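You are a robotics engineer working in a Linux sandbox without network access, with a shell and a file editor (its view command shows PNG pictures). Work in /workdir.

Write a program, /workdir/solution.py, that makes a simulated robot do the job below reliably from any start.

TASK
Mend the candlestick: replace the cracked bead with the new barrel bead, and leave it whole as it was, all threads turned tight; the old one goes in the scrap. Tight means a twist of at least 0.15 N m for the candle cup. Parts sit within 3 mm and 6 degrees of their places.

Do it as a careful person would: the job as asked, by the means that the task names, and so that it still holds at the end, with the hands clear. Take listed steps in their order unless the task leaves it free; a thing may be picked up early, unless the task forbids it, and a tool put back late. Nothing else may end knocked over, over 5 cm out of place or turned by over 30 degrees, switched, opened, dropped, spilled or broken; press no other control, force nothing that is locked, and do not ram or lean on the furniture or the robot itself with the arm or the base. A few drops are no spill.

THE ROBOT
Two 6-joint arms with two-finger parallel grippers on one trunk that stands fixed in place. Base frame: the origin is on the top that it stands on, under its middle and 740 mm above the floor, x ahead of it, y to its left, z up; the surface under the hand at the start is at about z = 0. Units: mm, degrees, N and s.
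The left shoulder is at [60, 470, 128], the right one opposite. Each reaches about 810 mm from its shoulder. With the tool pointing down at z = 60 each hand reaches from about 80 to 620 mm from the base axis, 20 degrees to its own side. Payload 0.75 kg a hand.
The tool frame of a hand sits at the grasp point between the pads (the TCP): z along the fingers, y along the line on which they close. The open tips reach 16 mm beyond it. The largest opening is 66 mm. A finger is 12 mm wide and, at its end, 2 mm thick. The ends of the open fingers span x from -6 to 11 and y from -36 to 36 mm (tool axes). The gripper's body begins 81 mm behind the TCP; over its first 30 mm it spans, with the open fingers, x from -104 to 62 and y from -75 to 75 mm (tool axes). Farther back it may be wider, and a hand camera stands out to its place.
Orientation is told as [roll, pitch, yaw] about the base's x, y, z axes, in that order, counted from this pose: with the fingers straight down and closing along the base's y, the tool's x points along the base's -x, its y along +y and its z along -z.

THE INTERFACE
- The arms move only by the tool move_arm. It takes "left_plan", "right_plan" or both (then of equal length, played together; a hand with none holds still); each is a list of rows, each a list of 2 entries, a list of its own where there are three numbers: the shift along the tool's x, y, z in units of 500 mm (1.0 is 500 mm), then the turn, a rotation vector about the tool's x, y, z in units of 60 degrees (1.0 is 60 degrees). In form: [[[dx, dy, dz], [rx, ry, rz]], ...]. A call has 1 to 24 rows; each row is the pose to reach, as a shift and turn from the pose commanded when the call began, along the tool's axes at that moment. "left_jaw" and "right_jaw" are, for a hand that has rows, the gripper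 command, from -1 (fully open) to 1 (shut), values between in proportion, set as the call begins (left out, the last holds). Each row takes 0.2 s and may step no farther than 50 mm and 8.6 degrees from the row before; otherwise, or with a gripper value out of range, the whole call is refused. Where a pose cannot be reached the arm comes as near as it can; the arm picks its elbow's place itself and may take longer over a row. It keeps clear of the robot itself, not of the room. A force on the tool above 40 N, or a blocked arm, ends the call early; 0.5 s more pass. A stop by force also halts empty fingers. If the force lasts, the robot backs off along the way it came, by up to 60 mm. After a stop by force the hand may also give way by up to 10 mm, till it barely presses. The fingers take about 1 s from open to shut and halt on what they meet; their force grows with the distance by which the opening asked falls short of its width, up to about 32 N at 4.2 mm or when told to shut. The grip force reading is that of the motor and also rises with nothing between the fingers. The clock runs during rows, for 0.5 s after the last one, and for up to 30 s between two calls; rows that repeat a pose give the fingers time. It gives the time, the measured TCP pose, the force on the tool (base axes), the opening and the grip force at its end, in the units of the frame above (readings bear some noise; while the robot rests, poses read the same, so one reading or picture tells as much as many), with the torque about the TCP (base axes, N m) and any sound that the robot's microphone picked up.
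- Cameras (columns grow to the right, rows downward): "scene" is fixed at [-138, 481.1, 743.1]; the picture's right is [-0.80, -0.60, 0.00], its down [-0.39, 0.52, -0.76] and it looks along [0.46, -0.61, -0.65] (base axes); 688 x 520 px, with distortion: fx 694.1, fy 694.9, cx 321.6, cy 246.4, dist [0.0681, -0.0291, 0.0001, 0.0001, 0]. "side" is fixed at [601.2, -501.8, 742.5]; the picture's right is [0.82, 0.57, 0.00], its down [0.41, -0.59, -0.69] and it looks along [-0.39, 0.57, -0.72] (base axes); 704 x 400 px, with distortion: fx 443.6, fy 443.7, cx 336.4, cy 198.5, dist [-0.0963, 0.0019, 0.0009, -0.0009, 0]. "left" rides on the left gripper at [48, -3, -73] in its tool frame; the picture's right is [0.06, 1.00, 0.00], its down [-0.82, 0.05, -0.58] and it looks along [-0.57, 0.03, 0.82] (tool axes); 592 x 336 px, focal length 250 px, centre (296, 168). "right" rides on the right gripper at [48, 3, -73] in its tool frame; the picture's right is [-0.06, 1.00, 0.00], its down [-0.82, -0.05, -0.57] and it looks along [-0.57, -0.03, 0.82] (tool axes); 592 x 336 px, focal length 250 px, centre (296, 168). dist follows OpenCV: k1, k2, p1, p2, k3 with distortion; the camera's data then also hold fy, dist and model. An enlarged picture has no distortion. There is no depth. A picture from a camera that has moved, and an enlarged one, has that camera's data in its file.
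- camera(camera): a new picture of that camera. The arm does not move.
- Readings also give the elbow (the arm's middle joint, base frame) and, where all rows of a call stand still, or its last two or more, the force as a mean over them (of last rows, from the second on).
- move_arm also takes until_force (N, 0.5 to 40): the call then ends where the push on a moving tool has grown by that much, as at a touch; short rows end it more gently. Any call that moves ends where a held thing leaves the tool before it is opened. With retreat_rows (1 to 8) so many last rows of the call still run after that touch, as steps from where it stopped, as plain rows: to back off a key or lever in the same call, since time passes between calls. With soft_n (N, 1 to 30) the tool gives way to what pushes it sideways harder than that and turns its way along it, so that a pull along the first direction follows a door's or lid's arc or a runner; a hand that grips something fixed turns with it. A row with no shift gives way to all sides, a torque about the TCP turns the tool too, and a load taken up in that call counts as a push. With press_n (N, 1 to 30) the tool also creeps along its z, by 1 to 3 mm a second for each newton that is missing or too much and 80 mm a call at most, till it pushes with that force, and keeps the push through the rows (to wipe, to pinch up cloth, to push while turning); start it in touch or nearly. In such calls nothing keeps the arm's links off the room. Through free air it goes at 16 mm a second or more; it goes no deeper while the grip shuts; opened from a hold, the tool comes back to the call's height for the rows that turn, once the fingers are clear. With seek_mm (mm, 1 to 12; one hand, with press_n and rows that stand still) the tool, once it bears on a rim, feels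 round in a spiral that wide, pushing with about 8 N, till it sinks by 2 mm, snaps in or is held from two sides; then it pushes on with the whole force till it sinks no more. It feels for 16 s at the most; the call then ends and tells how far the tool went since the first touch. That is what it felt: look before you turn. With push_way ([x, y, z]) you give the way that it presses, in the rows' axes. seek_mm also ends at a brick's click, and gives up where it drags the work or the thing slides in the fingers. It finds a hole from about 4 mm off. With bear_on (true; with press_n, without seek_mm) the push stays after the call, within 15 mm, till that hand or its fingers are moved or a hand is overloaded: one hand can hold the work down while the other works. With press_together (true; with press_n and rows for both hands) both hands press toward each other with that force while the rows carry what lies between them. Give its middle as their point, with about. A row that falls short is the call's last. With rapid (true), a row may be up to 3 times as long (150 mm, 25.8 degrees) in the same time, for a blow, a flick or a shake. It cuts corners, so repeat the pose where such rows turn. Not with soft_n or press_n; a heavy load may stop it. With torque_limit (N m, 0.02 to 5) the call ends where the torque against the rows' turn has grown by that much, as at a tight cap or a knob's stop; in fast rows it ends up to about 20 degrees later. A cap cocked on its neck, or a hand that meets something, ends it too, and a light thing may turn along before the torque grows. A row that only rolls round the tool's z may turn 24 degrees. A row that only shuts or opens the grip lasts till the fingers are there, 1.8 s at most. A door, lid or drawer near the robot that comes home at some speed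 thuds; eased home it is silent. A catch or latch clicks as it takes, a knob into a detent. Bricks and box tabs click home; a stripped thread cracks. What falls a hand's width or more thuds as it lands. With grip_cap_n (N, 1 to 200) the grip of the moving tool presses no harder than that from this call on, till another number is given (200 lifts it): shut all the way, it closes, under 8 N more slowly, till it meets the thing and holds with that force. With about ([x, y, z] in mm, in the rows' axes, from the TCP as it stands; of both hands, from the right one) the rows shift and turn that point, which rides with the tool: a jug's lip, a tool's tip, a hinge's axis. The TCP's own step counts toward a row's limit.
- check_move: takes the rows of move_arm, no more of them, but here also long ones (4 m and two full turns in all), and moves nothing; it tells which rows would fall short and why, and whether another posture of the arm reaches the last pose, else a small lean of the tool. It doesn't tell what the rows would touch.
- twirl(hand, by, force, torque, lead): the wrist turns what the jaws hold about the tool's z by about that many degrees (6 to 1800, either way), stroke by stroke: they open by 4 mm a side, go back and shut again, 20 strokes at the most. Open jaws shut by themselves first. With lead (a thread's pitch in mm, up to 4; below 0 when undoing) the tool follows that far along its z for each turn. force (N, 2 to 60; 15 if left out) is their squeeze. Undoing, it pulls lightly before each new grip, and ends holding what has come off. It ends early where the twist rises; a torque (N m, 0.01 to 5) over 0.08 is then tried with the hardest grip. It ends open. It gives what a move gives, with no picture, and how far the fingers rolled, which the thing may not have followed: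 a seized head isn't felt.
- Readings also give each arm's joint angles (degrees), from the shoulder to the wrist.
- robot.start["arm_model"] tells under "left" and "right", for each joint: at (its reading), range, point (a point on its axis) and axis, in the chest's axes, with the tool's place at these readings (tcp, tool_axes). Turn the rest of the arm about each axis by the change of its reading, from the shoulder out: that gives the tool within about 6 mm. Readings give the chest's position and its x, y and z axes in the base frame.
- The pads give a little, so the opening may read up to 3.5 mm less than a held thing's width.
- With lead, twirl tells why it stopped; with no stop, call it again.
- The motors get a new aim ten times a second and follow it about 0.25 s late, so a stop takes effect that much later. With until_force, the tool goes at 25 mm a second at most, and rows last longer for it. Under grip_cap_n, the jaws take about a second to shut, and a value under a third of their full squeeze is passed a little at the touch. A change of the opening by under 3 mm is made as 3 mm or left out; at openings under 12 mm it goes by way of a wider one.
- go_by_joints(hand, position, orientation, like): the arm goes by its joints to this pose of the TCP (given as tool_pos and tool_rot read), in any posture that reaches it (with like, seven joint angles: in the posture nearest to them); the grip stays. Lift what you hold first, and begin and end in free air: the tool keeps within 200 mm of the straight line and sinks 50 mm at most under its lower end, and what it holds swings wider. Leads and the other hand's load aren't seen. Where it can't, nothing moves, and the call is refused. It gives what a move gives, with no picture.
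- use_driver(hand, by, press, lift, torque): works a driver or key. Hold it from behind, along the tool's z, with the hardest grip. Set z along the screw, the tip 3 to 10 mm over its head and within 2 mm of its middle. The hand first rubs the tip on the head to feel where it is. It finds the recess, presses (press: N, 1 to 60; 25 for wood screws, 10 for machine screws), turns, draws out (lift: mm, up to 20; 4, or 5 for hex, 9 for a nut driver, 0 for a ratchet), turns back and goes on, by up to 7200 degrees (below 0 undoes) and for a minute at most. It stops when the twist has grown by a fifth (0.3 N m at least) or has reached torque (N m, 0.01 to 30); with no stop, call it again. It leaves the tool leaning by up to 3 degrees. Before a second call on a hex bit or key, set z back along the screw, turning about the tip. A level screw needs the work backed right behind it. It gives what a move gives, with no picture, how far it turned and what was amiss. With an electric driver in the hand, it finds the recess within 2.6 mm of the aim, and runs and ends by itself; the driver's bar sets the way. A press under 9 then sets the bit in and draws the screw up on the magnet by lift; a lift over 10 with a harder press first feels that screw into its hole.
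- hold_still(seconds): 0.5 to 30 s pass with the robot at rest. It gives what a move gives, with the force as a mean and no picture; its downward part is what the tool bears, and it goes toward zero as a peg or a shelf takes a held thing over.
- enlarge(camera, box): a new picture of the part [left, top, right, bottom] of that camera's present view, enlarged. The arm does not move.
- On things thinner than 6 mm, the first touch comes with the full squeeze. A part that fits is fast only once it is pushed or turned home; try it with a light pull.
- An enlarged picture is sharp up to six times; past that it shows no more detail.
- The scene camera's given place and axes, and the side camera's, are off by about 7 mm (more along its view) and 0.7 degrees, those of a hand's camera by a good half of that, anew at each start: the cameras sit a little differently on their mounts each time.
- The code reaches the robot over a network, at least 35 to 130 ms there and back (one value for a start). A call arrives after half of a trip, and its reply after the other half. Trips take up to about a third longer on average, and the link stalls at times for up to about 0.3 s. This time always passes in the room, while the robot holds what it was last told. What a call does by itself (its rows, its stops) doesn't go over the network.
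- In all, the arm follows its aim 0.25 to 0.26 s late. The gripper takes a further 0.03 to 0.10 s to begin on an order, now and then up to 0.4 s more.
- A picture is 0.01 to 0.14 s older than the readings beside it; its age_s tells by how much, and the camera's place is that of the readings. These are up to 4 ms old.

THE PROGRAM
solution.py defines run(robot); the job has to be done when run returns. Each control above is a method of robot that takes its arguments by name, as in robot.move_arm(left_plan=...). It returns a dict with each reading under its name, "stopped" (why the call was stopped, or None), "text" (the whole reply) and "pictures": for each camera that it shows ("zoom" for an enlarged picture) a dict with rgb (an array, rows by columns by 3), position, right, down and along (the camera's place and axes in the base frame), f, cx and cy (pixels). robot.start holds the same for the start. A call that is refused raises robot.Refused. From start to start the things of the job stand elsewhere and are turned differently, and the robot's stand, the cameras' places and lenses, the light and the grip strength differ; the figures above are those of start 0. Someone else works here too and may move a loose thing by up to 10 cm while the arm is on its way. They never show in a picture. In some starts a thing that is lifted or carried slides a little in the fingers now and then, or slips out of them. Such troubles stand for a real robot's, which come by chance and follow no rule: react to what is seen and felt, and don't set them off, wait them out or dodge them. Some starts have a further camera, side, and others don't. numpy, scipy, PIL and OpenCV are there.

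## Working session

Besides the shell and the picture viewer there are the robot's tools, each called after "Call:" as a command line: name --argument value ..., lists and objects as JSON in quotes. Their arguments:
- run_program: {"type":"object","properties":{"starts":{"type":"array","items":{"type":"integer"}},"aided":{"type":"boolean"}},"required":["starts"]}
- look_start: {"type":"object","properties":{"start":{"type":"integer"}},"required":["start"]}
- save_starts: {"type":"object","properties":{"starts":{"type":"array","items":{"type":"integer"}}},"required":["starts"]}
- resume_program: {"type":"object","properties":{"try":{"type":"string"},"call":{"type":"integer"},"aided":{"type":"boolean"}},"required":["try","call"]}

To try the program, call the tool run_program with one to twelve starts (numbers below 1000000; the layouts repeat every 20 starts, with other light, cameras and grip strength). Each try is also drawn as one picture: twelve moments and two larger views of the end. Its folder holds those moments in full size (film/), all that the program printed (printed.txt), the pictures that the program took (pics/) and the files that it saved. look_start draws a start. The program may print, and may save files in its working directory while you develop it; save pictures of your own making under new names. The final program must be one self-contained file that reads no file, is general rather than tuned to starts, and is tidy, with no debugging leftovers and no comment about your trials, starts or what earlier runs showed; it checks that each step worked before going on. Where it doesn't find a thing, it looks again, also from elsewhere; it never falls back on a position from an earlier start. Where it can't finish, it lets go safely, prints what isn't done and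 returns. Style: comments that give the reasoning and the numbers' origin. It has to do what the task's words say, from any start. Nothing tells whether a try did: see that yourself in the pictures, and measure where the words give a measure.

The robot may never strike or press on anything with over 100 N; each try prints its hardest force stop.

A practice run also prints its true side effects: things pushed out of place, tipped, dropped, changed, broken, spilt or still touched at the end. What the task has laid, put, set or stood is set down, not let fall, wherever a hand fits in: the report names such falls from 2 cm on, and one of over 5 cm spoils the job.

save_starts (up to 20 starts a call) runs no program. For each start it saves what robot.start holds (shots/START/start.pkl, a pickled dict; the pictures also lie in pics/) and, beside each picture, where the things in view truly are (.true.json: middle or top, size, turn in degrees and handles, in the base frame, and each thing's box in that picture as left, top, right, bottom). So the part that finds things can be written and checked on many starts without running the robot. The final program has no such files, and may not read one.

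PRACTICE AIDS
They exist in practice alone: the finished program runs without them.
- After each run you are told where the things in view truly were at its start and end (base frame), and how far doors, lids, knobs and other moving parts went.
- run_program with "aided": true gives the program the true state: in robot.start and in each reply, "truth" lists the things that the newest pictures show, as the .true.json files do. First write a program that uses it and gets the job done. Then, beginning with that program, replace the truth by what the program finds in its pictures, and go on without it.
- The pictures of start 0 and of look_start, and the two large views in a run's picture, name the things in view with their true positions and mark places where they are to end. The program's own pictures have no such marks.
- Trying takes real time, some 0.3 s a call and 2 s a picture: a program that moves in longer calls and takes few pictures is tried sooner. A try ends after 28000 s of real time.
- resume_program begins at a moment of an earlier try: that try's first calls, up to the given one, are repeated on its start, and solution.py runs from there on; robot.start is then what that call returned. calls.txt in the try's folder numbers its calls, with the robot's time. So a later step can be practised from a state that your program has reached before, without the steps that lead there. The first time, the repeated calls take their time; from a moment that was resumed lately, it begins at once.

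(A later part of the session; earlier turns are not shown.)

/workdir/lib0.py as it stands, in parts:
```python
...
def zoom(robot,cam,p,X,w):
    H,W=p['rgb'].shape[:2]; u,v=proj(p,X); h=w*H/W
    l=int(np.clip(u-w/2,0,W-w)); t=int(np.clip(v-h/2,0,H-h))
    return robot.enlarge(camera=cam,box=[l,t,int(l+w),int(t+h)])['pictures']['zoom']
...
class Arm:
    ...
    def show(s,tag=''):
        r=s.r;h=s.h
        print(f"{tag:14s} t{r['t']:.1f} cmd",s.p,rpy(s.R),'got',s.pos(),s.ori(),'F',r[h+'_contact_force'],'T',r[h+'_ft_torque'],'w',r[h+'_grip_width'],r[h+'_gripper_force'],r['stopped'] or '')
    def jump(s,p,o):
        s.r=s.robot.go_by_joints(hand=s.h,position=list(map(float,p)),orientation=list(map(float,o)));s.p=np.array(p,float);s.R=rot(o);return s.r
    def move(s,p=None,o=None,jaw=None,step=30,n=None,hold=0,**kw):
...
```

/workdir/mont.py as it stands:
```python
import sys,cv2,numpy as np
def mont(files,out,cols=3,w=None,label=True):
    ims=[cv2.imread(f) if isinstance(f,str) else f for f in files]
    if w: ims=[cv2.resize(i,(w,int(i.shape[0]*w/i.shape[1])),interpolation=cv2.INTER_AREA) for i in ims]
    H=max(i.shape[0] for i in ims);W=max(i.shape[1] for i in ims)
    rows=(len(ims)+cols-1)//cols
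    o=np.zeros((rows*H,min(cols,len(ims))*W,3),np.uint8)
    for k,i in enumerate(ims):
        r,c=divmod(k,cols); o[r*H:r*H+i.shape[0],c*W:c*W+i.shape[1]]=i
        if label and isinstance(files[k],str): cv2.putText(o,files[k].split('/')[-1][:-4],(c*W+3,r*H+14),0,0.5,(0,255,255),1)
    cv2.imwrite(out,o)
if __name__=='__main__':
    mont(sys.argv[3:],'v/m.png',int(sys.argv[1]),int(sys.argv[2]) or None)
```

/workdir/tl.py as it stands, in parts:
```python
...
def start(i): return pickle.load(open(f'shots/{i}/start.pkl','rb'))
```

```bash
cd /workdir; cut -c1-150 runs/003_start0/printed.txt | head -77 | sed 's/\[0. 0. 0.\]//; s/ T \[.*//; s/   */ /g'; python3 mont.py 2 0 runs/003_start0/pics/*zoom.png
```

```text
 t1.7 cmd [250. 330. 250.] got [250.2 328.1 246.9] [ 0.6 0.9 -0.2] F [2.6, -2.8, 2.3]
 t3.0 cmd [330. -82. 300.] got [329.1 -81.4 292.3] [-1. 0.8 0. ] F [-6.1, -6.8, -4.8]
 t4.7 cmd [305. -40. 260.] got [304.7 -39.5 255.6] [-0.4 0.3 0.4] F [1.2, 0.6, 2.1]
hold t6.3 cmd [305. -40. 260.] got [305.1 -39.1 254.6] [-0.5 0.3 0.3] F [-1.3, -1.0, 0.8]
hold t9.9 cmd [305. -40. 260.] got [305.1 -39.1 253.8] [-0.5 0.4 0.3] F [-0.6, -0.8, 0.0]
ax0 t11.0 cmd [306.5 -40. 260. ] got [305.2 -38.8 252.6] [-0.7 0.4 0.3] F [-4.4, -6.0, -2.9]
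ax0 t12.1 cmd [308. -40. 260.] got [305.8 -39. 252.1] [-0.9 0.6 0.2] F [-5.7, -10.5, -6.4]
ax0 t13.1 cmd [309.5 -40. 260. ] got [306.7 -39.5 252.2] [-0.9 0.6 0.1] F [-6.1, -9.7, -5.8]
ax0 t14.2 cmd [311. -40. 260.] got [308.7 -38.6 251.8] [-0.9 0.6 0. ] F [-7.1, -10.1, -5.1]
ax0 t15.2 cmd [312.5 -40. 260. ] got [309.3 -39. 251.2] [-1. 0.6 0. ] F [-5.2, -9.4, -4.9]
ax0 t16.2 cmd [314. -40. 260.] got [311.4 -38.5 250.4] [-0.9 0.6 0.1] F [-4.0, -4.6, -2.0]
ax0 t17.3 cmd [315.5 -40. 260. ] got [312.8 -38.6 251.3] [-0.9 0.6 0.1] F [-5.1, -8.7, -5.7]
ax0 t18.4 cmd [317. -40. 260.] got [314.5 -39.1 251.3] [-1. 0.6 0. ] F [-5.1, -8.2, -5.1]
ax0 t19.4 cmd [315.5 -40. 260. ] got [315.2 -38.3 251.6] [-0.8 0.5 0. ] F [1.2, 2.9, 2.8]
ax0 t20.4 cmd [314. -40. 260.] got [315.2 -38.1 248.5] [-1.1 0.7 0. ] F [4.0, 5.5, 3.9]
ax0 t21.5 cmd [312.5 -40. 260. ] got [314.9 -38.6 244.6] [-1.6 1. 0. ] F [2.8, 4.9, 1.4]
ax0 t22.5 cmd [311. -40. 260.] got [314.6 -38.8 244.4] [-1.7 1.1 0.1] F [5.9, 9.5, 4.4]
ax0 t23.6 cmd [309.5 -40. 260. ] got [313.5 -37.9 243.8] [-1.7 1.1 0.1] F [5.6, 9.2, 5.3]
ax0 t24.6 cmd [308. -40. 260.] got [311.7 -37.4 241.8] [-1.9 1.2 0.1] F [7.1, 11.6, 5.2]
ax0 t25.7 cmd [306.5 -40. 260. ] got [310.5 -37.8 241.3] [-2. 1.2 0.1] F [7.6, 11.2, 4.3]
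ax0 t26.8 cmd [305. -40. 260.] got [308.5 -37.5 242.2] [-2. 1.2 0. ] F [7.6, 11.7, 5.0]
ax0 t27.8 cmd [303.5 -40. 260. ] got [307.3 -38.1 241.4] [-2. 1.2 0. ] F [7.4, 11.4, 4.5]
ax0 t28.9 cmd [302. -40. 260.] got [306.1 -38.7 241.5] [-1.9 1.1 0. ] F [6.2, 9.9, 3.7]
ax0 t29.9 cmd [300.5 -40. 260. ] got [304.2 -38.2 241.7] [-1.9 1.1 0. ] F [7.1, 10.3, 5.0]
ax0 t30.9 cmd [299. -40. 260.] got [302.7 -37.7 242. ] [-1.9 1.1 0. ] F [7.3, 11.3, 4.9]
ax0 t32.0 cmd [300.5 -40. 260. ] got [302.5 -37.9 242.1] [-2. 1.1 0. ] F [1.8, 3.1, -0.8]
ax0 t33.0 cmd [302. -40. 260.] got [302.3 -38.5 246. ] [-1.7 1. 0. ] F [-2.4, -4.2, -4.5]
ax0 t34.1 cmd [303.5 -40. 260. ] got [302.4 -38.5 246.1] [-1.7 1. 0. ] F [-2.2, -4.8, -3.1]
ax0 t35.1 cmd [305. -40. 260.] got [302.7 -38.6 248.9] [-1.4 0.8 0.1] F [-3.6, -6.4, -4.0]
ax1 t36.2 cmd [305. -38.5 260. ] got [303.2 -38.2 251.7] [-1.2 0.7 0.1] F [-5.3, -10.4, -5.4]
ax1 t37.2 cmd [305. -37. 260.] got [304.1 -36.7 251.2] [-1.2 0.7 0.1] F [-6.1, -8.5, -5.4]
ax1 t38.3 cmd [305. -35.5 260. ] got [304.6 -35.4 251.8] [-1.2 0.7 0.1] F [-5.1, -9.7, -5.1]
ax1 t39.3 cmd [305. -34. 260.] got [305.2 -34.7 251.1] [-1.2 0.7 0.1] F [-6.0, -9.8, -5.7]
ax1 t40.4 cmd [305. -32.5 260. ] got [306.2 -32.3 251.2] [-1.2 0.7 0.1] F [-4.1, -9.7, -5.6]
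ax1 t41.4 cmd [305. -31. 260.] got [306.7 -31.6 251.8] [-1.2 0.7 0.1] F [-4.2, -9.0, -4.7]
ax1 t42.5 cmd [305. -29.5 260. ] got [306.8 -29.5 251.3] [-1.2 0.7 0. ] F [-1.4, -3.1, -0.9]
ax1 t43.6 cmd [305. -28. 260.] got [306.6 -29. 252.1] [-1.1 0.7 0. ] F [-4.1, -8.1, -3.2]
ax1 t44.6 cmd [305. -29.5 260. ] got [307.7 -26.9 240.9] [-2. 1.2 0. ] F [6.3, 9.9, 2.8]
ax1 t45.6 cmd [305. -31. 260.] got [306.7 -28.5 241.2] [-2. 1.1 0. ] F [5.7, 10.7, 4.2]
ax1 t46.7 cmd [305. -32.5 260. ] got [306.4 -29. 241.1] [-2. 1.1 0. ] F [6.2, 10.8, 4.1]
ax1 t47.7 cmd [305. -34. 260.] got [305.7 -30.2 241.4] [-2. 1.1 0.1] F [6.1, 12.2, 4.7]
ax1 t48.8 cmd [305. -35.5 260. ] got [305.2 -31.3 241.3] [-2. 1.1 0.1] F [6.3, 12.2, 4.5]
ax1 t49.8 cmd [305. -37. 260.] got [305.2 -31.7 241.1] [-2. 1.1 0.1] F [6.1, 11.4, 5.2]
ax1 t51.0 cmd [305. -38.5 260. ] got [305.3 -33.6 241.5] [-2. 1.1 0.1] F [6.4, 12.1, 5.4]
ax1 t52.0 cmd [305. -40. 260.] got [305. -35.7 242.4] [-2. 1.1 0.1] F [6.3, 11.5, 5.0]
ax1 t53.0 cmd [305. -41.5 260. ] got [304.5 -36.8 241.8] [-2. 1.1 0.1] F [6.6, 12.2, 5.0]
ax1 t54.1 cmd [305. -43. 260.] got [304.6 -38.7 241.9] [-1.9 1.1 0.1] F [4.6, 8.6, 2.4]
ax1 t55.1 cmd [305. -44.5 260. ] got [304.6 -40.3 242. ] [-2. 1.1 0.1] F [6.3, 11.0, 5.2]
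ax1 t56.2 cmd [305. -46. 260.] got [304.5 -42.3 242.2] [-2. 1.1 0.1] F [5.9, 12.3, 5.0]
ax1 t57.2 cmd [305. -44.5 260. ] got [304.2 -43.2 244.7] [-1.9 1.1 0.1] F [-2.3, -3.8, -3.6]
ax1 t58.2 cmd [305. -43. 260.] got [304.3 -42.8 252.4] [-1.2 0.6 0.1] F [-5.9, -9.3, -5.7]
ax1 t59.3 cmd [305. -41.5 260. ] got [304.9 -41.7 251.6] [-1.2 0.7 0.1] F [-4.5, -9.2, -6.0]
ax1 t60.3 cmd [305. -40. 260.] got [305.7 -40.6 251.3] [-1.2 0.7 0.1] F [-5.2, -8.9, -5.4]
ax2 t61.4 cmd [305. -40. 261.5] got [305.7 -40.5 252.7] [-1.2 0.7 0.1] F [-6.1, -10.9, -4.2]
ax2 t62.4 cmd [305. -40. 263.] got [305.4 -40.6 254.1] [-1.2 0.7 0.1] F [-5.8, -10.4, -4.9]
ax2 t63.5 cmd [305. -40. 264.5] got [305.5 -40.5 256. ] [-1.2 0.7 0. ] F [-5.2, -9.2, -5.1]
ax2 t64.5 cmd [305. -40. 266.] got [305.7 -40.1 257.4] [-1.2 0.7 0. ] F [-6.0, -9.9, -4.7]
ax2 t65.6 cmd [305. -40. 267.5] got [305.7 -39.9 258.9] [-1.1 0.6 0. ] F [-5.2, -9.9, -5.6]
ax2 t66.7 cmd [305. -40. 269.] got [305.8 -39.6 260.4] [-1.2 0.7 0. ] F [-3.6, -5.8, -2.6]
ax2 t67.7 cmd [305. -40. 270.5] got [305.7 -40.1 261.3] [-1.2 0.7 0. ] F [-4.9, -9.0, -6.0]
ax2 t68.8 cmd [305. -40. 272.] got [305.6 -40.2 263.8] [-1.2 0.7 0. ] F [-4.5, -8.5, -4.2]
ax2 t69.9 cmd [305. -40. 270.5] got [306. -39.7 264. ] [-1. 0.5 0. ] F [-0.8, -0.4, 0.7]
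ax2 t70.9 cmd [305. -40. 269.] got [307.1 -37.5 255.6] [-1.5 0.8 0. ] F [4.1, 6.5, 3.4]
ax2 t72.0 cmd [305. -40. 267.5] got [307.5 -36.7 249.3] [-2. 1.1 0. ] F [6.4, 11.8, 3.9]
ax2 t73.0 cmd [305. -40. 266.] got [307.4 -36.6 247.8] [-2. 1.1 0. ] F [7.2, 11.3, 4.0]
ax2 t74.1 cmd [305. -40. 264.5] got [307.1 -37.3 246.3] [-2. 1.1 0. ] F [6.4, 11.4, 5.3]
ax2 t75.1 cmd [305. -40. 263.] got [307.3 -36.7 244.7] [-2. 1.1 0.1] F [7.6, 12.5, 4.8]
ax2 t76.2 cmd [305. -40. 261.5] got [307.5 -36.3 244.2] [-1.9 1.1 0.1] F [6.3, 10.6, 5.6]
ax2 t77.2 cmd [305. -40. 260.] got [307.5 -37. 241.7] [-2. 1.1 0.1] F [7.1, 11.7, 5.1]
ax2 t78.3 cmd [305. -40. 258.5] got [307.3 -36.9 240.4] [-2. 1.1 0.1] F [7.2, 11.7, 4.4]
ax2 t79.3 cmd [305. -40. 257.] got [307.2 -36.8 239. ] [-2. 1.1 0.1] F [6.5, 11.5, 4.6]
ax2 t80.3 cmd [305. -40. 255.5] got [307. -36.5 237.7] [-2. 1.1 0.1] F [6.5, 11.8, 5.1]
ax2 t81.4 cmd [305. -40. 254.] got [306.9 -37.1 235.6] [-2. 1.1 0.1] F [7.5, 10.9, 4.9]
ax2 t82.4 cmd [305. -40. 255.5] got [306.7 -37.5 235.7] [-2. 1.1 0.1] F [3.6, 6.7, 1.3]
ax2 t83.5 cmd [305. -40. 257.] got [306. -38.4 241. ] [-1.9 1.1 0.1] F [-2.7, -3.3, -4.0]
ax2 t84.5 cmd [305. -40. 258.5] got [305.8 -39. 244.4] [-1.7 0.9 0.1] F [-2.8, -5.5, -4.4]
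ax2 t85.6 cmd [305. -40. 260.] got [305.4 -39.5 251.9] [-1.2 0.7 0.1] F [-2.9, -5.5, -2.5]
```

View /workdir/v/m.png

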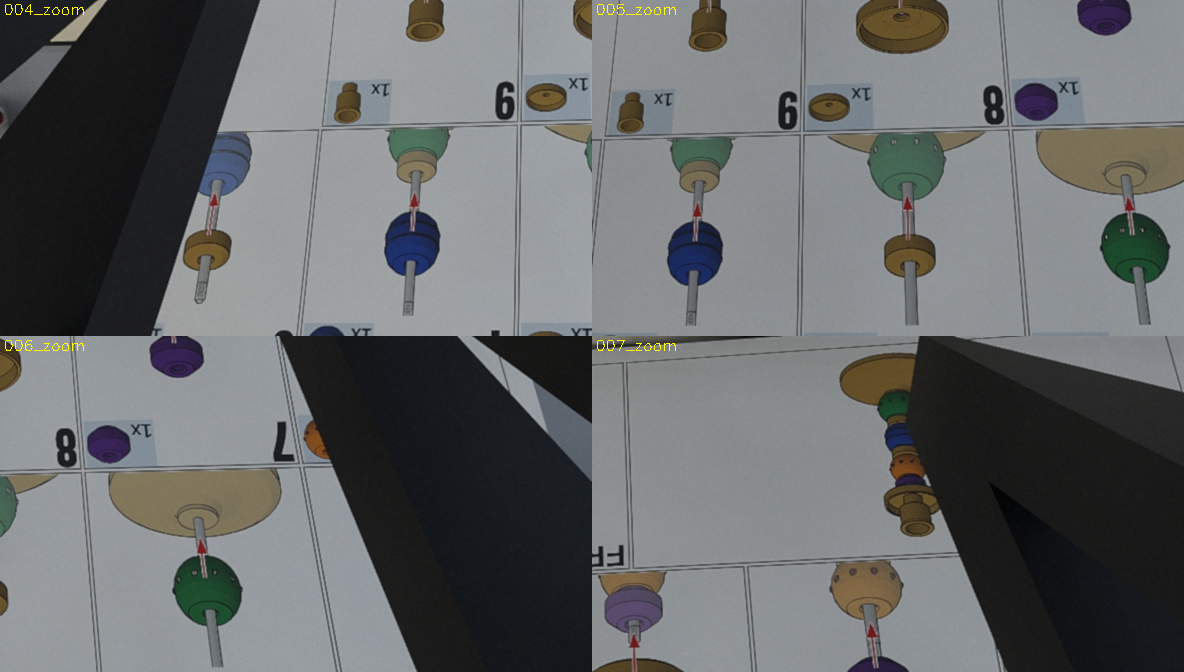

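```bash
cd /workdir; cat > e.py <<'E'
def run(robot):
    L=Arm(robot,'left');Rr=Arm(robot,'right')
    log=[]
    Rr.jump([250,-300,300],[0,0,0])
    L.jump([270,100,250],[0,-55,-70])
    A=np.array([305,-40,0.])
    az=np.radians(-65); u=np.array([np.cos(az),np.sin(az),0])
    for z in (205,178,152,125,90,60,40):
        L.move(A-u*75+[0,0,z],[0,-55,-65],hold=1)
        L.show()
        p=robot.camera(camera='left')['pictures']['left']
        zz=zoom(robot,'left',p,A+[0,0,z if z>45 else 25],120 if z>45 else 230)
    L.move(A-u*100+[0,0,60],hold=1)
    L.move(A-u*100+[0,0,250],hold=1)
    L.jump([200,300,250],[0,0,0])
    # joint-level log in a tilted posture
    Rr.jump([290,-120,200],[0,-35,55])
    def rec(tag):
        log.append((tag,Rr.p.copy(),Rr.R.copy(),{k:v for k,v in Rr.r.items() if k.startswith('right') or k=='t'}))
    az=np.radians(55); dirs=[np.array([np.cos(az),np.sin(az),0]),np.array([-np.sin(az),np.cos(az),0]),np.array([0,0,1.])]
    for ax in range(3):
        for s in [1]*6+[-1]*12+[1]*6:
            Rr.move(Rr.p+dirs[ax]*s*2);rec(ax)
    for k in range(8):
        Rr.r=robot.hold_still(seconds=1.);rec('hold')
    rng=np.random.default_rng(0)
    for k in range(30):
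        Rr.move(np.array([270,-160,190])+rng.uniform(-25,25,3));rec('rand')
    pickle.dump((robot.start['arm_model'],log),open('log.pkl','wb'))
E
cat lib0.py e.py > solution.py
```

```text
(no output)
```

Call:
run_program --starts '[0]' --aided true

```text
start 0: the program ran to its end; ended at 127 s after 137 calls; force stops 0; side effects: none; picture: runs/004_start0/film.png
truly, at the start (base frame, mm): green ball bead middle [305.0, -40.0, 46.0], turned -90.0 degrees; brass spacer middle [305.0, -40.0, 68.0], turned -90.0 degrees; barrel bead middle [264.0, 175.0, 15.0], turned -21.0 degrees; brass spacer middle [305.0, -40.0, 110.0], turned -90.0 degrees; orange ball bead middle [305.0, -40.0, 129.0], turned -90.0 degrees; purple cone bead middle [305.0, -40.0, 153.0], turned -90.0 degrees; drip pan middle [305.0, -40.0, 170.0], turned -90.0 degrees; candle cup middle [305.0, -40.0, 188.0], turned -90.0 degrees; cracked bead middle [305.0, -40.0, 89.0], turned -90.0 degrees; scrap top [365.0, 160.0, 4.0], turned -90.0 degrees; candlestick foot middle [305.0, -40.0, 88.0], turned -90.0 degrees; scrap tray middle [365.0, 160.0, 11.0], turned -90.0 degrees; bead board middle [300.0, -255.0, 3.0], turned -90.0 degrees; leaflet middle [547.0, -82.0, 133.0], turned -89.0 degrees; square stone middle [253.0, 502.0, 13.0], turned -101.0 degrees; oval stone middle [193.0, 502.0, 14.0], turned -112.0 degrees
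truly, at the end (base frame, mm): green ball bead middle [305.0, -40.0, 46.0], turned -90.0 degrees; brass spacer middle [305.0, -40.0, 68.0], turned -90.0 degrees; barrel bead middle [264.0, 175.0, 15.0], turned -21.0 degrees; brass spacer middle [305.0, -40.0, 110.0], turned -90.0 degrees; orange ball bead middle [305.0, -40.0, 129.0], turned -90.0 degrees; purple cone bead middle [305.0, -40.0, 153.0], turned -90.0 degrees; drip pan middle [305.0, -40.0, 170.0], turned -90.0 degrees; candle cup middle [305.0, -40.0, 188.0], turned -90.0 degrees; cracked bead middle [305.0, -40.0, 89.0], turned -90.0 degrees; scrap top [365.0, 160.0, 4.0], turned -90.0 degrees; bead board middle [300.0, -255.0, 3.0], turned -90.0 degrees; candlestick foot middle [305.0, -40.0, 88.0], turned -90.0 degrees; leaflet middle [547.0, -82.0, 133.0], turned -89.0 degrees; oval stone middle [193.0, 502.0, 14.0], turned -112.0 degrees; square stone middle [253.0, 502.0, 13.0], turned -101.0 degrees; scrap tray middle [365.0, 160.0, 11.0], turned -90.0 degrees
               t5.6 cmd [273.3   27.97 205.  ] [  0. -55. -65.] got [272.   32.4 191.9] [ -0.1 -53.2 -65. ] F [-1.0, 6.5, -1.4] T [0.08, 0.03, -0.05] w 66.1 0.0 
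               t7.0 cmd [273.3   27.97 178.  ] [  0. -55. -65.] got [273.8  28.5 174.4] [ -0.5 -54.3 -64.5] F [-0.3, -1.0, 2.7] T [0.07, 0.08, 0.02] w 66.1 0.1 
               t8.5 cmd [273.3   27.97 152.  ] [  0. -55. -65.] got [273.7  28.8 148.6] [ -0.3 -54.3 -64.7] F [0.7, -0.3, 2.6] T [0.03, 0.1, 0.02] w 66.1 0.1 
               t9.8 cmd [273.3   27.97 125.  ] [  0. -55. -65.] got [274.7  28.5 135.7] [ -0.1 -54.1 -64.4] F [1.1, -0.6, 2.5] T [0.05, 0.09, -0.02] w 66.1 0.1 
               t11.1 cmd [273.3   27.97  90.  ] [  0. -55. -65.] got [275.2  28.8 131.2] [ -0.1 -53.9 -64.2] F [0.7, -1.1, 1.4] T [0.07, 0.03, -0.06] w 66.1 0.0 
               t12.9 cmd [273.3   27.97  60.  ] [  0. -55. -65.] got [271.7  28.7 101. ] [  0.6 -53.9 -65.3] F [-1.0, -1.7, 3.8] T [0.1, 0.01, 0.01] w 66.1 0.0 
               t14.2 cmd [273.3   27.97  40.  ] [  0. -55. -65.] got [271.1  28.7  81.9] [  0.  -53.8 -64.6] F [0.5, -0.6, 3.0] T [0.11, 0.05, 0.01] w 66.1 0.0
```

```bash
cd /workdir; python3 mont.py 3 0 runs/004_start0/pics/*zoom.png runs/004_start0/pics/*left.png
```

```text
(no output)
```

View /workdir/v/m.png

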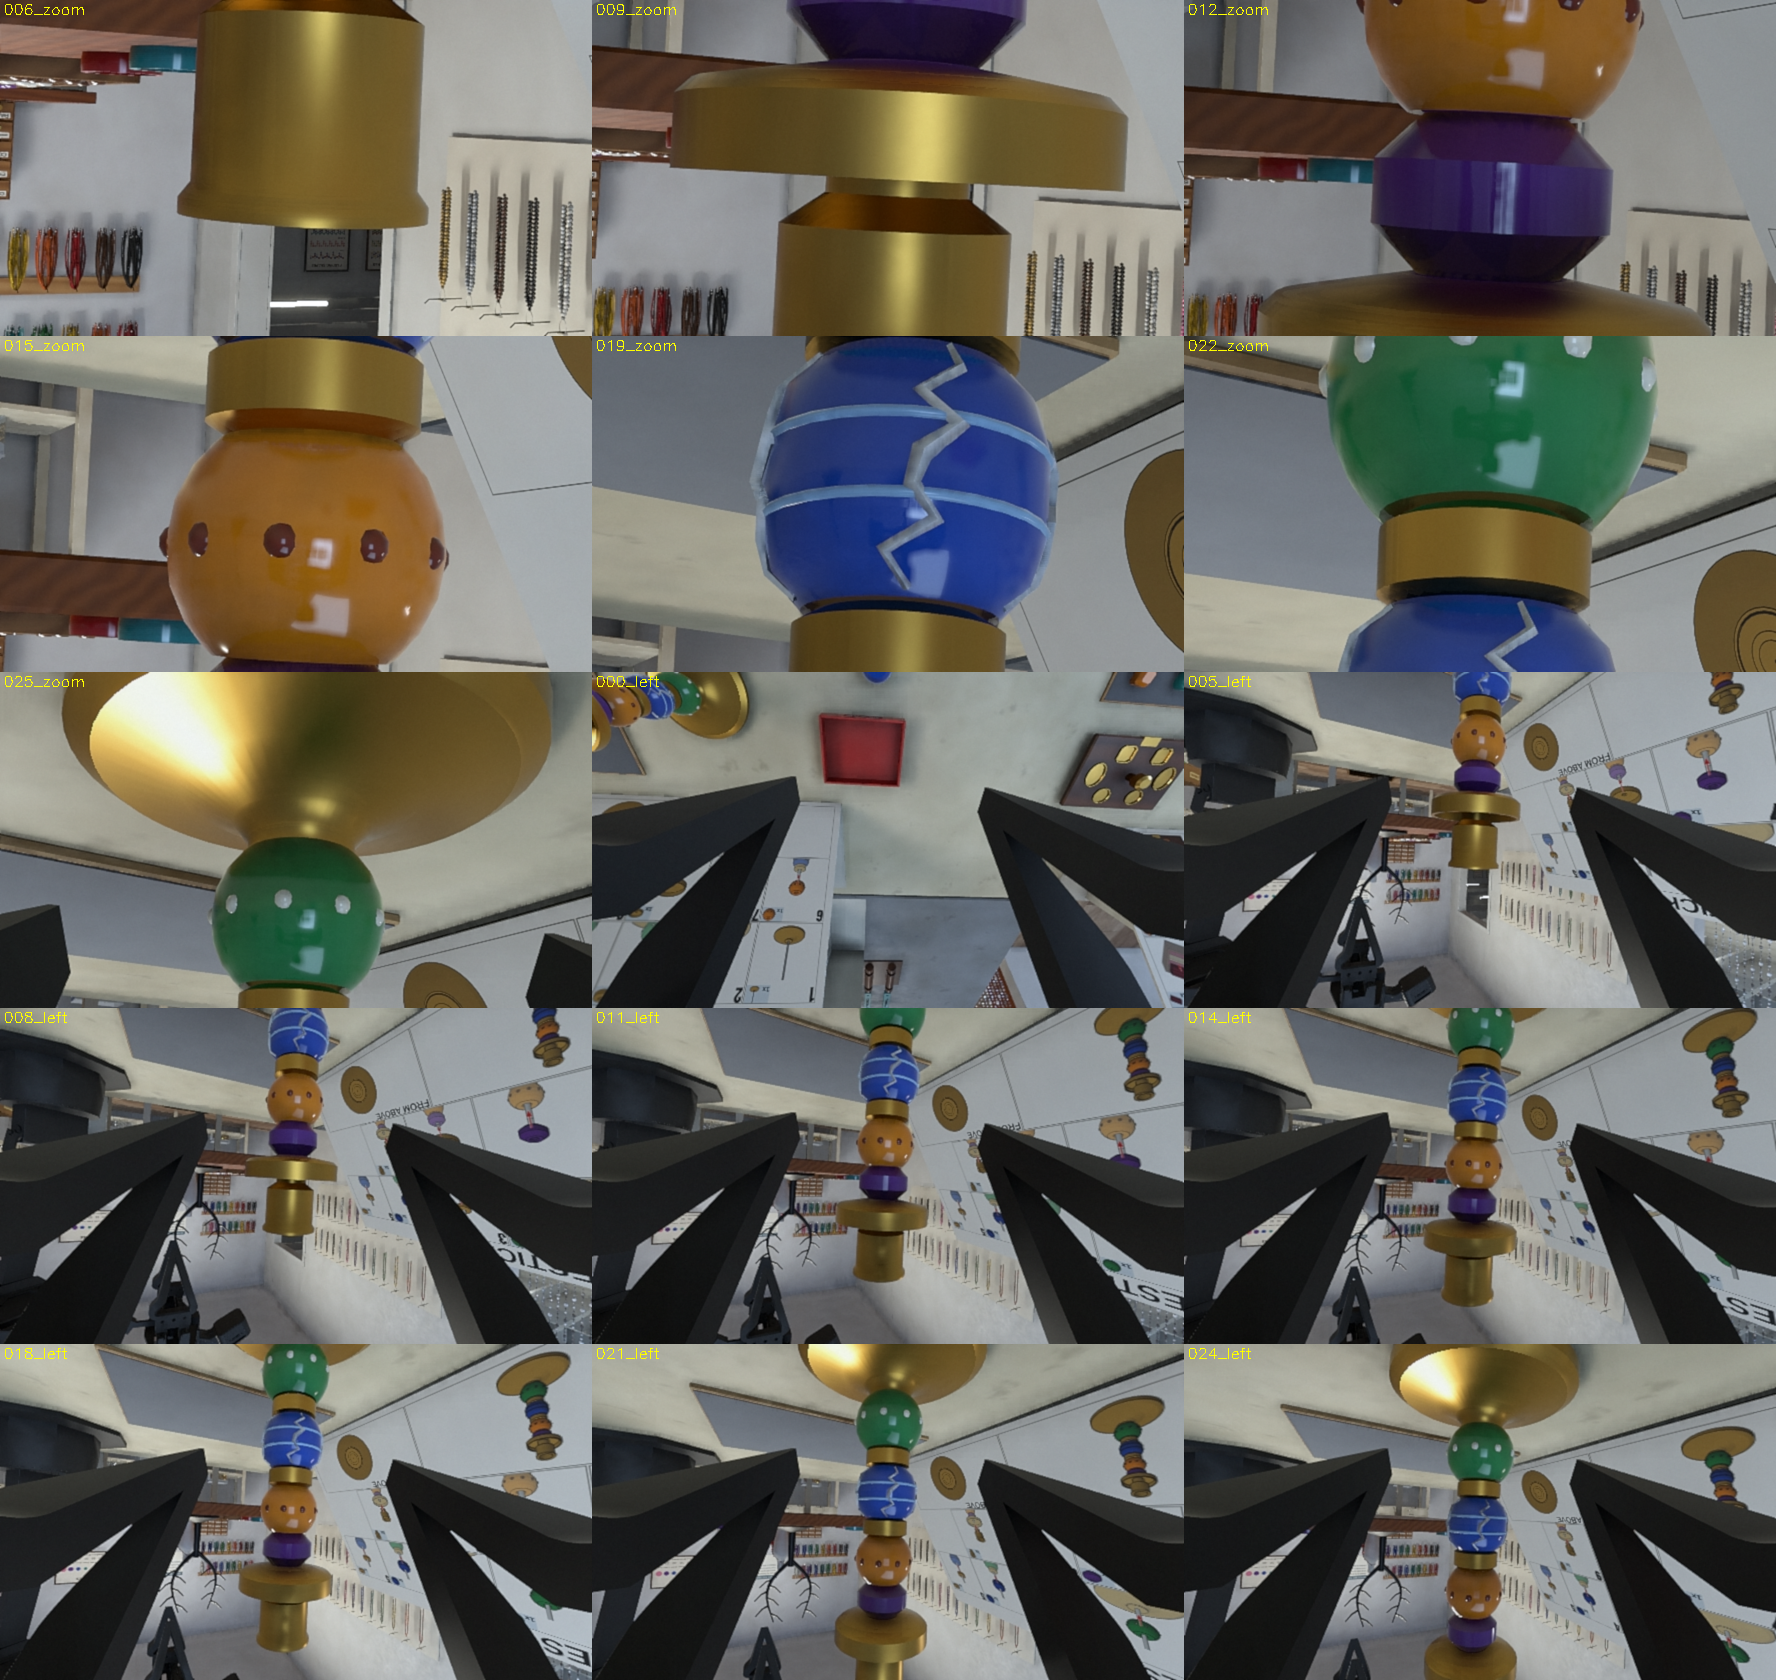

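```bash
cd /workdir; cat > kin.py <<'E'
import numpy as np
from scipy.spatial.transform import Rotation as Rot
R0=np.diag([-1.,1,-1])
def rot(rpy): return Rot.from_euler('xyz',rpy,degrees=True).as_matrix()@R0
J=[0,1,3,4,5,6]
class Kin:
    def __init__(s,m,chest=(0,0,127.9)):
        s.at=np.array(m['at'])[J]; s.pt=np.array(m['point'])[J]+chest; s.ax=np.array(m['axis'])[J]; s.ax/=np.linalg.norm(s.ax,axis=1)[:,None]
        s.tcp=np.array(m['tcp'])+chest; s.R=Rot.from_matrix(np.array(m['tool_axes']).T).as_matrix(); s.rng=np.array(m['range'])[J]
    def fk(s,q):
        R=np.eye(3);t=np.zeros(3);P=[];A=[]
        for i in range(6):
            P.append(R@s.pt[i]+t);A.append(R@s.ax[i])
            Ri=Rot.from_rotvec(s.ax[i]*np.radians(q[i]-s.at[i])).as_matrix()
            t=t+R@(s.pt[i]-Ri@s.pt[i]);R=R@Ri
        p=R@s.tcp+t;P=np.array(P);A=np.array(A)
        return p,R@s.R,np.vstack([np.cross(A,p-P).T,A.T]),P
    def ik(s,p,R,q):
        q=np.array(q,float)
        for _ in range(50):
            p1,R1,Jm,_=s.fk(q); e=np.r_[p-p1,200*Rot.from_matrix(R@R1.T).as_rotvec()]; Jm=Jm.copy();Jm[3:]*=200
            if np.abs(e).max()<1e-3: break
            d=np.linalg.solve(Jm.T@Jm+1*np.eye(6),Jm.T@e); d*=min(1,.3/np.abs(d).max()); q+=np.degrees(d)
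        return q
E
python3 -c "
from kin import *; import pickle
np.set_printoptions(precision=2,suppress=True,linewidth=200,floatmode='fixed',sign=' ')
m,log=pickle.load(open('runs/004_start0/log.pkl','rb')); K=Kin(m['right'])
qp=None
for i,(tag,p,R,r) in enumerate(log):
    q=np.array(r['right_joint angles'])[J]; qc=K.ik(p,R,q)
    if i==0: print(q,K.fk(q)[0],r['right_tool_pos'])
    if qp is not None and (i<48 or i>=72): print(tag,(qc-qp)[[0,1,2,4]],(q-qc),np.round(np.array(r['right_tool_pos'])-p,1))
    qp=qc
"

```

```text
[ 57.20  -8.20 112.50  -2.20  42.00   3.70] [ 290.69 -121.58  193.21] [290.7, -121.6, 193.0]
0 [-0.02  0.37 -0.39  0.02] [-0.10  0.23  0.94 -0.23  0.34  0.39] [-1.40 -4.50 -8.80]
0 [-0.01  0.37 -0.39  0.02] [-0.08  0.26  0.94 -0.14  0.32  0.21] [-1.70 -4.40 -8.60]
0 [-0.01  0.37 -0.39  0.02] [-0.07  0.29  0.93 -0.15  0.29  0.23] [-1.80 -4.50 -9.50]
0 [-0.01  0.37 -0.40  0.03] [-0.05  0.22  0.93 -0.17  0.36  0.26] [-2.20 -4.30 -9.20]
0 [-0.01  0.37 -0.40  0.03] [-0.04  0.25  1.02 -0.08  0.34  0.28] [-2.30 -4.20 -9.50]
0 [ 0.01 -0.37  0.40 -0.03] [-0.05  0.62  0.53 -0.07  0.36  0.26] [-1.00 -2.50 -9.40]
0 [ 0.01 -0.37  0.40 -0.03] [-0.07  0.99  0.23 -0.05  0.39  0.23] [ -0.10  -1.20 -10.00]
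0 [ 0.01 -0.37  0.39 -0.02] [-0.08  1.36  0.14 -0.04  0.42  0.21] [  0.30  -0.60 -11.60]
0 [ 0.01 -0.37  0.39 -0.02] [-0.10  1.33  0.04 -0.03  0.44  0.19] [  0.70  -0.40 -11.00]
0 [ 0.02 -0.37  0.39 -0.02] [-0.11  1.30  0.15 -0.01  0.36  0.07] [  0.70  -0.60 -11.10]
0 [ 0.02 -0.37  0.39 -0.02] [-0.13  1.27  0.07 -0.10  0.37  0.04] [  0.80  -0.50 -10.40]
0 [ 0.02 -0.37  0.39 -0.01] [-0.14  1.24  0.08 -0.09  0.39  0.02] [  0.70  -0.90 -10.50]
0 [ 0.02 -0.37  0.38 -0.01] [-0.16  1.32 -0.00  0.03  0.40 -0.00] [  1.20  -0.60 -10.60]
0 [ 0.02 -0.37  0.38 -0.01] [-0.18  1.39  0.01  0.04  0.41 -0.03] [  1.20  -0.40 -10.30]
0 [ 0.02 -0.37  0.38 -0.01] [-0.19  1.26  0.03  0.06  0.41 -0.05] [ 1.30 -0.70 -9.50]
0 [ 0.02 -0.37  0.38 -0.00] [-0.21  1.33  0.06 -0.03  0.42 -0.08] [  1.20  -0.70 -10.20]
0 [ 0.02 -0.37  0.38 -0.00] [-0.22  1.31 -0.02 -0.02  0.42 -0.10] [  1.50  -0.90 -10.10]
0 [-0.02  0.37 -0.38  0.00] [-0.21  0.93  0.46 -0.03  0.42 -0.08] [  0.20  -2.60 -10.30]
0 [-0.02  0.37 -0.38  0.00] [-0.19  0.56  0.83 -0.04  0.41 -0.05] [ -1.00  -4.10 -10.20]
0 [-0.02  0.37 -0.38  0.01] [-0.18  0.39  0.71 -0.06  0.41 -0.03] [-1.10 -3.70 -8.70]
0 [-0.02  0.37 -0.38  0.01] [-0.06  0.32  0.90 -0.17  0.40  0.10] [-1.50 -4.40 -9.30]
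0 [-0.02  0.37 -0.38  0.01] [-0.04  0.34  0.78 -0.19  0.39  0.12] [-1.50 -4.00 -8.30]
0 [-0.02  0.37 -0.39  0.01] [-0.03  0.27  0.97 -0.20  0.37  0.24] [-2.10 -4.60 -9.10]
1 [ 0.38  0.02 -0.02  0.01] [-0.00  0.26  0.98 -0.18  0.36  0.09] [-2.00 -4.30 -9.20]
1 [ 0.38  0.02 -0.02  0.02] [-0.08  0.24  0.90 -0.15  0.34  0.04] [-1.90 -4.50 -9.00]
1 [ 0.38  0.02 -0.02  0.02] [-0.16  0.32  0.92 -0.03  0.32 -0.01] [-1.70 -4.50 -9.50]
1 [ 0.38  0.02 -0.02  0.02] [-0.13  0.29  0.95 -0.01  0.30 -0.05] [-1.40 -4.60 -9.20]
1 [ 0.38  0.03 -0.03  0.02] [-0.31  0.47  0.88  0.11  0.28 -0.20] [ -0.50  -4.60 -10.00]
1 [ 0.37  0.03 -0.03  0.03] [-0.38  0.44  0.91  0.13  0.25 -0.35] [-0.20 -4.90 -9.90]
1 [-0.37 -0.03  0.03 -0.03] [-0.01  0.47  0.88 -0.19  0.28  0.20] [-1.80 -3.60 -9.80]
1 [-0.38 -0.03  0.03 -0.02] [ 0.37  0.49  0.85 -0.21  0.30  0.45] [-3.90 -2.10 -9.70]
1 [-0.38 -0.02  0.02 -0.02] [ 0.24  0.52  0.72 -0.13  0.32  0.29] [-3.10 -2.40 -9.80]
1 [-0.38 -0.02  0.02 -0.02] [ 0.32  0.54  0.70 -0.15  0.34  0.34] [-3.30 -1.80 -9.60]
1 [-0.38 -0.02  0.02 -0.02] [ 0.20  0.56  0.68 -0.08  0.46  0.19] [-3.10 -2.40 -9.70]
1 [-0.38 -0.02  0.02 -0.01] [ 0.27  0.57  0.67 -0.10  0.47  0.24] [-3.10 -1.90 -9.60]
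1 [-0.38 -0.01  0.01 -0.01] [ 0.35  0.59  0.65 -0.22  0.49  0.39] [-3.50 -1.70 -9.70]
1 [-0.38 -0.01  0.01 -0.01] [ 0.42  0.60  0.64 -0.35  0.50  0.55] [-4.00 -1.10 -9.50]
1 [-0.38 -0.01  0.01 -0.01] [ 0.30  0.61  0.63 -0.27  0.50  0.40] [-3.20 -1.60 -9.60]
1 [-0.38 -0.01  0.01 -0.01] [ 0.18  0.71  0.52 -0.20  0.51  0.25] [-2.80 -1.90 -9.60]
1 [-0.38 -0.00  0.00 -0.00] [ 0.35  0.72  0.52 -0.22  0.51  0.30] [-3.50 -1.30 -9.50]
1 [-0.38 -0.00  0.00 -0.00] [ 0.33  0.72  0.52 -0.25  0.51  0.35] [-3.40 -1.10 -9.60]
1 [ 0.38  0.00 -0.00  0.00] [-0.15  0.72  0.52 -0.02  0.51  0.00] [-0.90 -2.90 -9.70]
1 [ 0.38  0.00 -0.00  0.00] [-0.22  0.61  0.52  0.00  0.51 -0.15] [-0.30 -3.30 -9.50]
1 [ 0.38  0.01 -0.01  0.01] [-0.20  0.61  0.53 -0.07  0.30 -0.10] [-0.30 -3.00 -9.00]
1 [ 0.38  0.01 -0.01  0.01] [-0.28  0.60  0.54  0.05  0.30 -0.25] [ 0.20 -3.30 -9.30]
1 [ 0.38  0.01 -0.01  0.01] [-0.35  0.59  0.55  0.08  0.29 -0.31] [ 0.40 -3.40 -9.00]
1 [ 0.38  0.01 -0.01  0.01] [-0.23  0.57  0.57 -0.00  0.27 -0.06] [-0.20 -3.00 -9.00]
hold [ 0.00 -0.00  0.00 -0.00] [-0.03  0.97  0.97 -0.10  0.17  0.04] [ -1.00  -3.20 -13.90]
hold [ 0.00  0.00 -0.00  0.00] [-0.03  0.97  0.87 -0.10  0.17  0.04] [ -1.00  -3.10 -13.40]
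hold [ 0.00  0.00  0.00  0.00] [-0.03  0.97  0.87 -0.10  0.17  0.04] [ -1.00  -2.90 -13.00]
hold [ 0.00  0.00 -0.00  0.00] [-0.03  0.97  0.77 -0.10  0.17  0.04] [ -0.90  -2.70 -12.80]
hold [-0.00  0.00  0.00  0.00] [-0.03  0.97  0.77 -0.00  0.17  0.04] [ -1.00  -2.70 -12.60]
hold [ 0.00  0.00  0.00  0.00] [-0.03  0.97  0.77 -0.00  0.17  0.04] [ -1.00  -2.60 -12.30]
hold [ 0.00  0.00 -0.00  0.00] [-0.03  0.97  0.67 -0.00  0.17  0.04] [ -0.80  -2.60 -12.00]
hold [ 0.00 -0.00 -0.00  0.00] [-0.03  0.87  0.67 -0.00  0.17  0.04] [ -0.70  -2.50 -11.80]
rand [-3.77 -7.57 13.94 -6.39] [ 0.54  1.14 -0.18 -0.54  0.67  0.81] [-2.30  1.30 -7.40]
rand [ 9.06 -1.04 -7.72  9.15] [-0.31  0.78  1.14  0.22  0.32 -0.36] [ -0.90  -4.50 -13.30]
rand [-5.93  2.98  0.89 -4.26] [ 0.21  0.19 -0.05 -0.31  0.79  0.42] [-1.80 -1.10 -2.90]
rand [-2.28  4.06  1.46 -5.54] [ 0.39  0.44 -0.41 -0.31  0.72  0.54] [-1.70  0.80 -2.00]
rand [-4.46 -8.44  0.66  7.97] [ 0.66  1.08  0.23 -0.59 -0.04  0.86] [-1.70  1.60 -8.00]
rand [11.40  3.36 -1.15 -2.10] [-0.14  0.21  0.98  0.29  0.46 -0.22] [-2.20 -5.10 -9.10]
rand [-3.65 -1.51  6.50 -5.24] [ 0.61  0.92  0.08 -0.54  0.49  0.86] [-3.30  0.30 -7.60]
rand [ 3.13 -0.61 -5.63  6.43] [-0.42  1.04  1.01  0.21  0.16 -0.37] [ -0.10  -3.90 -13.70]
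rand [-6.32 -0.52 -2.96  3.23] [ 0.50  1.25  1.07 -0.41 -0.17  0.65] [ -3.10  -1.00 -15.60]
rand [-1.24  5.10 -1.30 -3.77] [ 0.35  0.26  0.97 -0.33  0.40  0.43] [-4.60 -3.10 -9.70]
rand [ 0.62 -2.48  7.47 -5.00] [-0.08  1.44 -0.20 -0.20  0.40  0.06] [ 1.20 -0.20 -8.90]
rand [ 0.58  0.70 -2.41  1.70] [-0.25  0.64  1.11 -0.02 -0.10 -0.20] [ -1.00  -4.60 -12.00]
rand [ 4.19  0.16 -6.29  6.23] [-0.15  0.48  1.20 -0.00  0.07 -0.00] [ -1.90  -4.40 -11.20]
rand [-0.62 -1.77  7.66 -5.91] [ 0.37  1.15 -0.05 -0.10  0.58  0.26] [-1.80  0.40 -8.10]
rand [-3.63 -0.81  0.03  0.71] [ 0.21  1.16  0.21 -0.36  0.07  0.48] [-0.60  0.60 -8.70]
rand [-3.36  0.28 -2.54  2.37] [ 0.36  0.88  0.95 -0.46 -0.10  0.50] [ -2.90  -1.40 -12.30]
rand [11.02  0.22 -1.81  1.83] [-0.36  0.66  0.86  0.41 -0.23 -0.58] [  0.30  -3.00 -10.30]
rand [-1.24  3.10  4.38 -7.56] [ 0.18  0.46 -0.02  0.13  0.43  0.10] [-1.90  0.10 -3.30]
rand [-5.23 -6.72  2.07  4.38] [ 0.51  1.28  0.01 -0.48 -0.15  0.66] [-0.80  2.20 -8.10]
rand [-3.72  4.54  0.03 -4.49] [ 0.23  0.14  0.08 -0.31  0.55  0.35] [-2.10 -0.80 -2.90]
rand [ 3.38 -2.66  1.97  0.61] [-0.45  1.11  0.01  0.33  0.24 -0.45] [ 1.80 -1.10 -7.20]
rand [-0.99  0.14 -5.90  5.77] [ 0.34  0.77  0.81 -0.24  0.17  0.43] [ -3.20  -1.80 -11.20]
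rand [ 7.26  4.10 -0.69 -3.09] [-0.42  0.26  0.80  0.37  0.46 -0.58] [-0.70 -5.40 -8.50]
rand [-0.75 -4.40 -1.55  5.86] [ 0.13  1.36  0.64  0.01  0.21  0.04] [ -1.50  -0.90 -13.60]
rand [-1.38  5.26 -0.61 -4.74] [ 0.20  0.30  0.95 -0.07  0.45  0.12] [-3.30 -3.80 -9.60]
rand [-1.71 -3.88 -1.26  5.05] [ 0.42  1.18  1.02 -0.33  0.00  0.40] [ -2.50  -1.10 -14.90]
rand [-5.58  2.10  0.41 -2.49] [ 0.50  0.19  0.51 -0.58  0.39  0.76] [-3.30 -1.20 -5.60]
rand [ 4.38 -2.05  1.59  0.42] [-0.28  1.14  0.32  0.24 -0.02 -0.28] [ 1.00 -0.70 -9.30]
rand [ 1.95  1.40 -0.53 -0.80] [-0.33  0.14  0.95  0.14  0.57 -0.36] [-1.40 -5.60 -8.60]
rand [-8.55 -1.97  1.59  0.48] [ 0.31  0.90  0.06 -0.45  0.40  0.56] [-1.10  0.30 -7.40]
```

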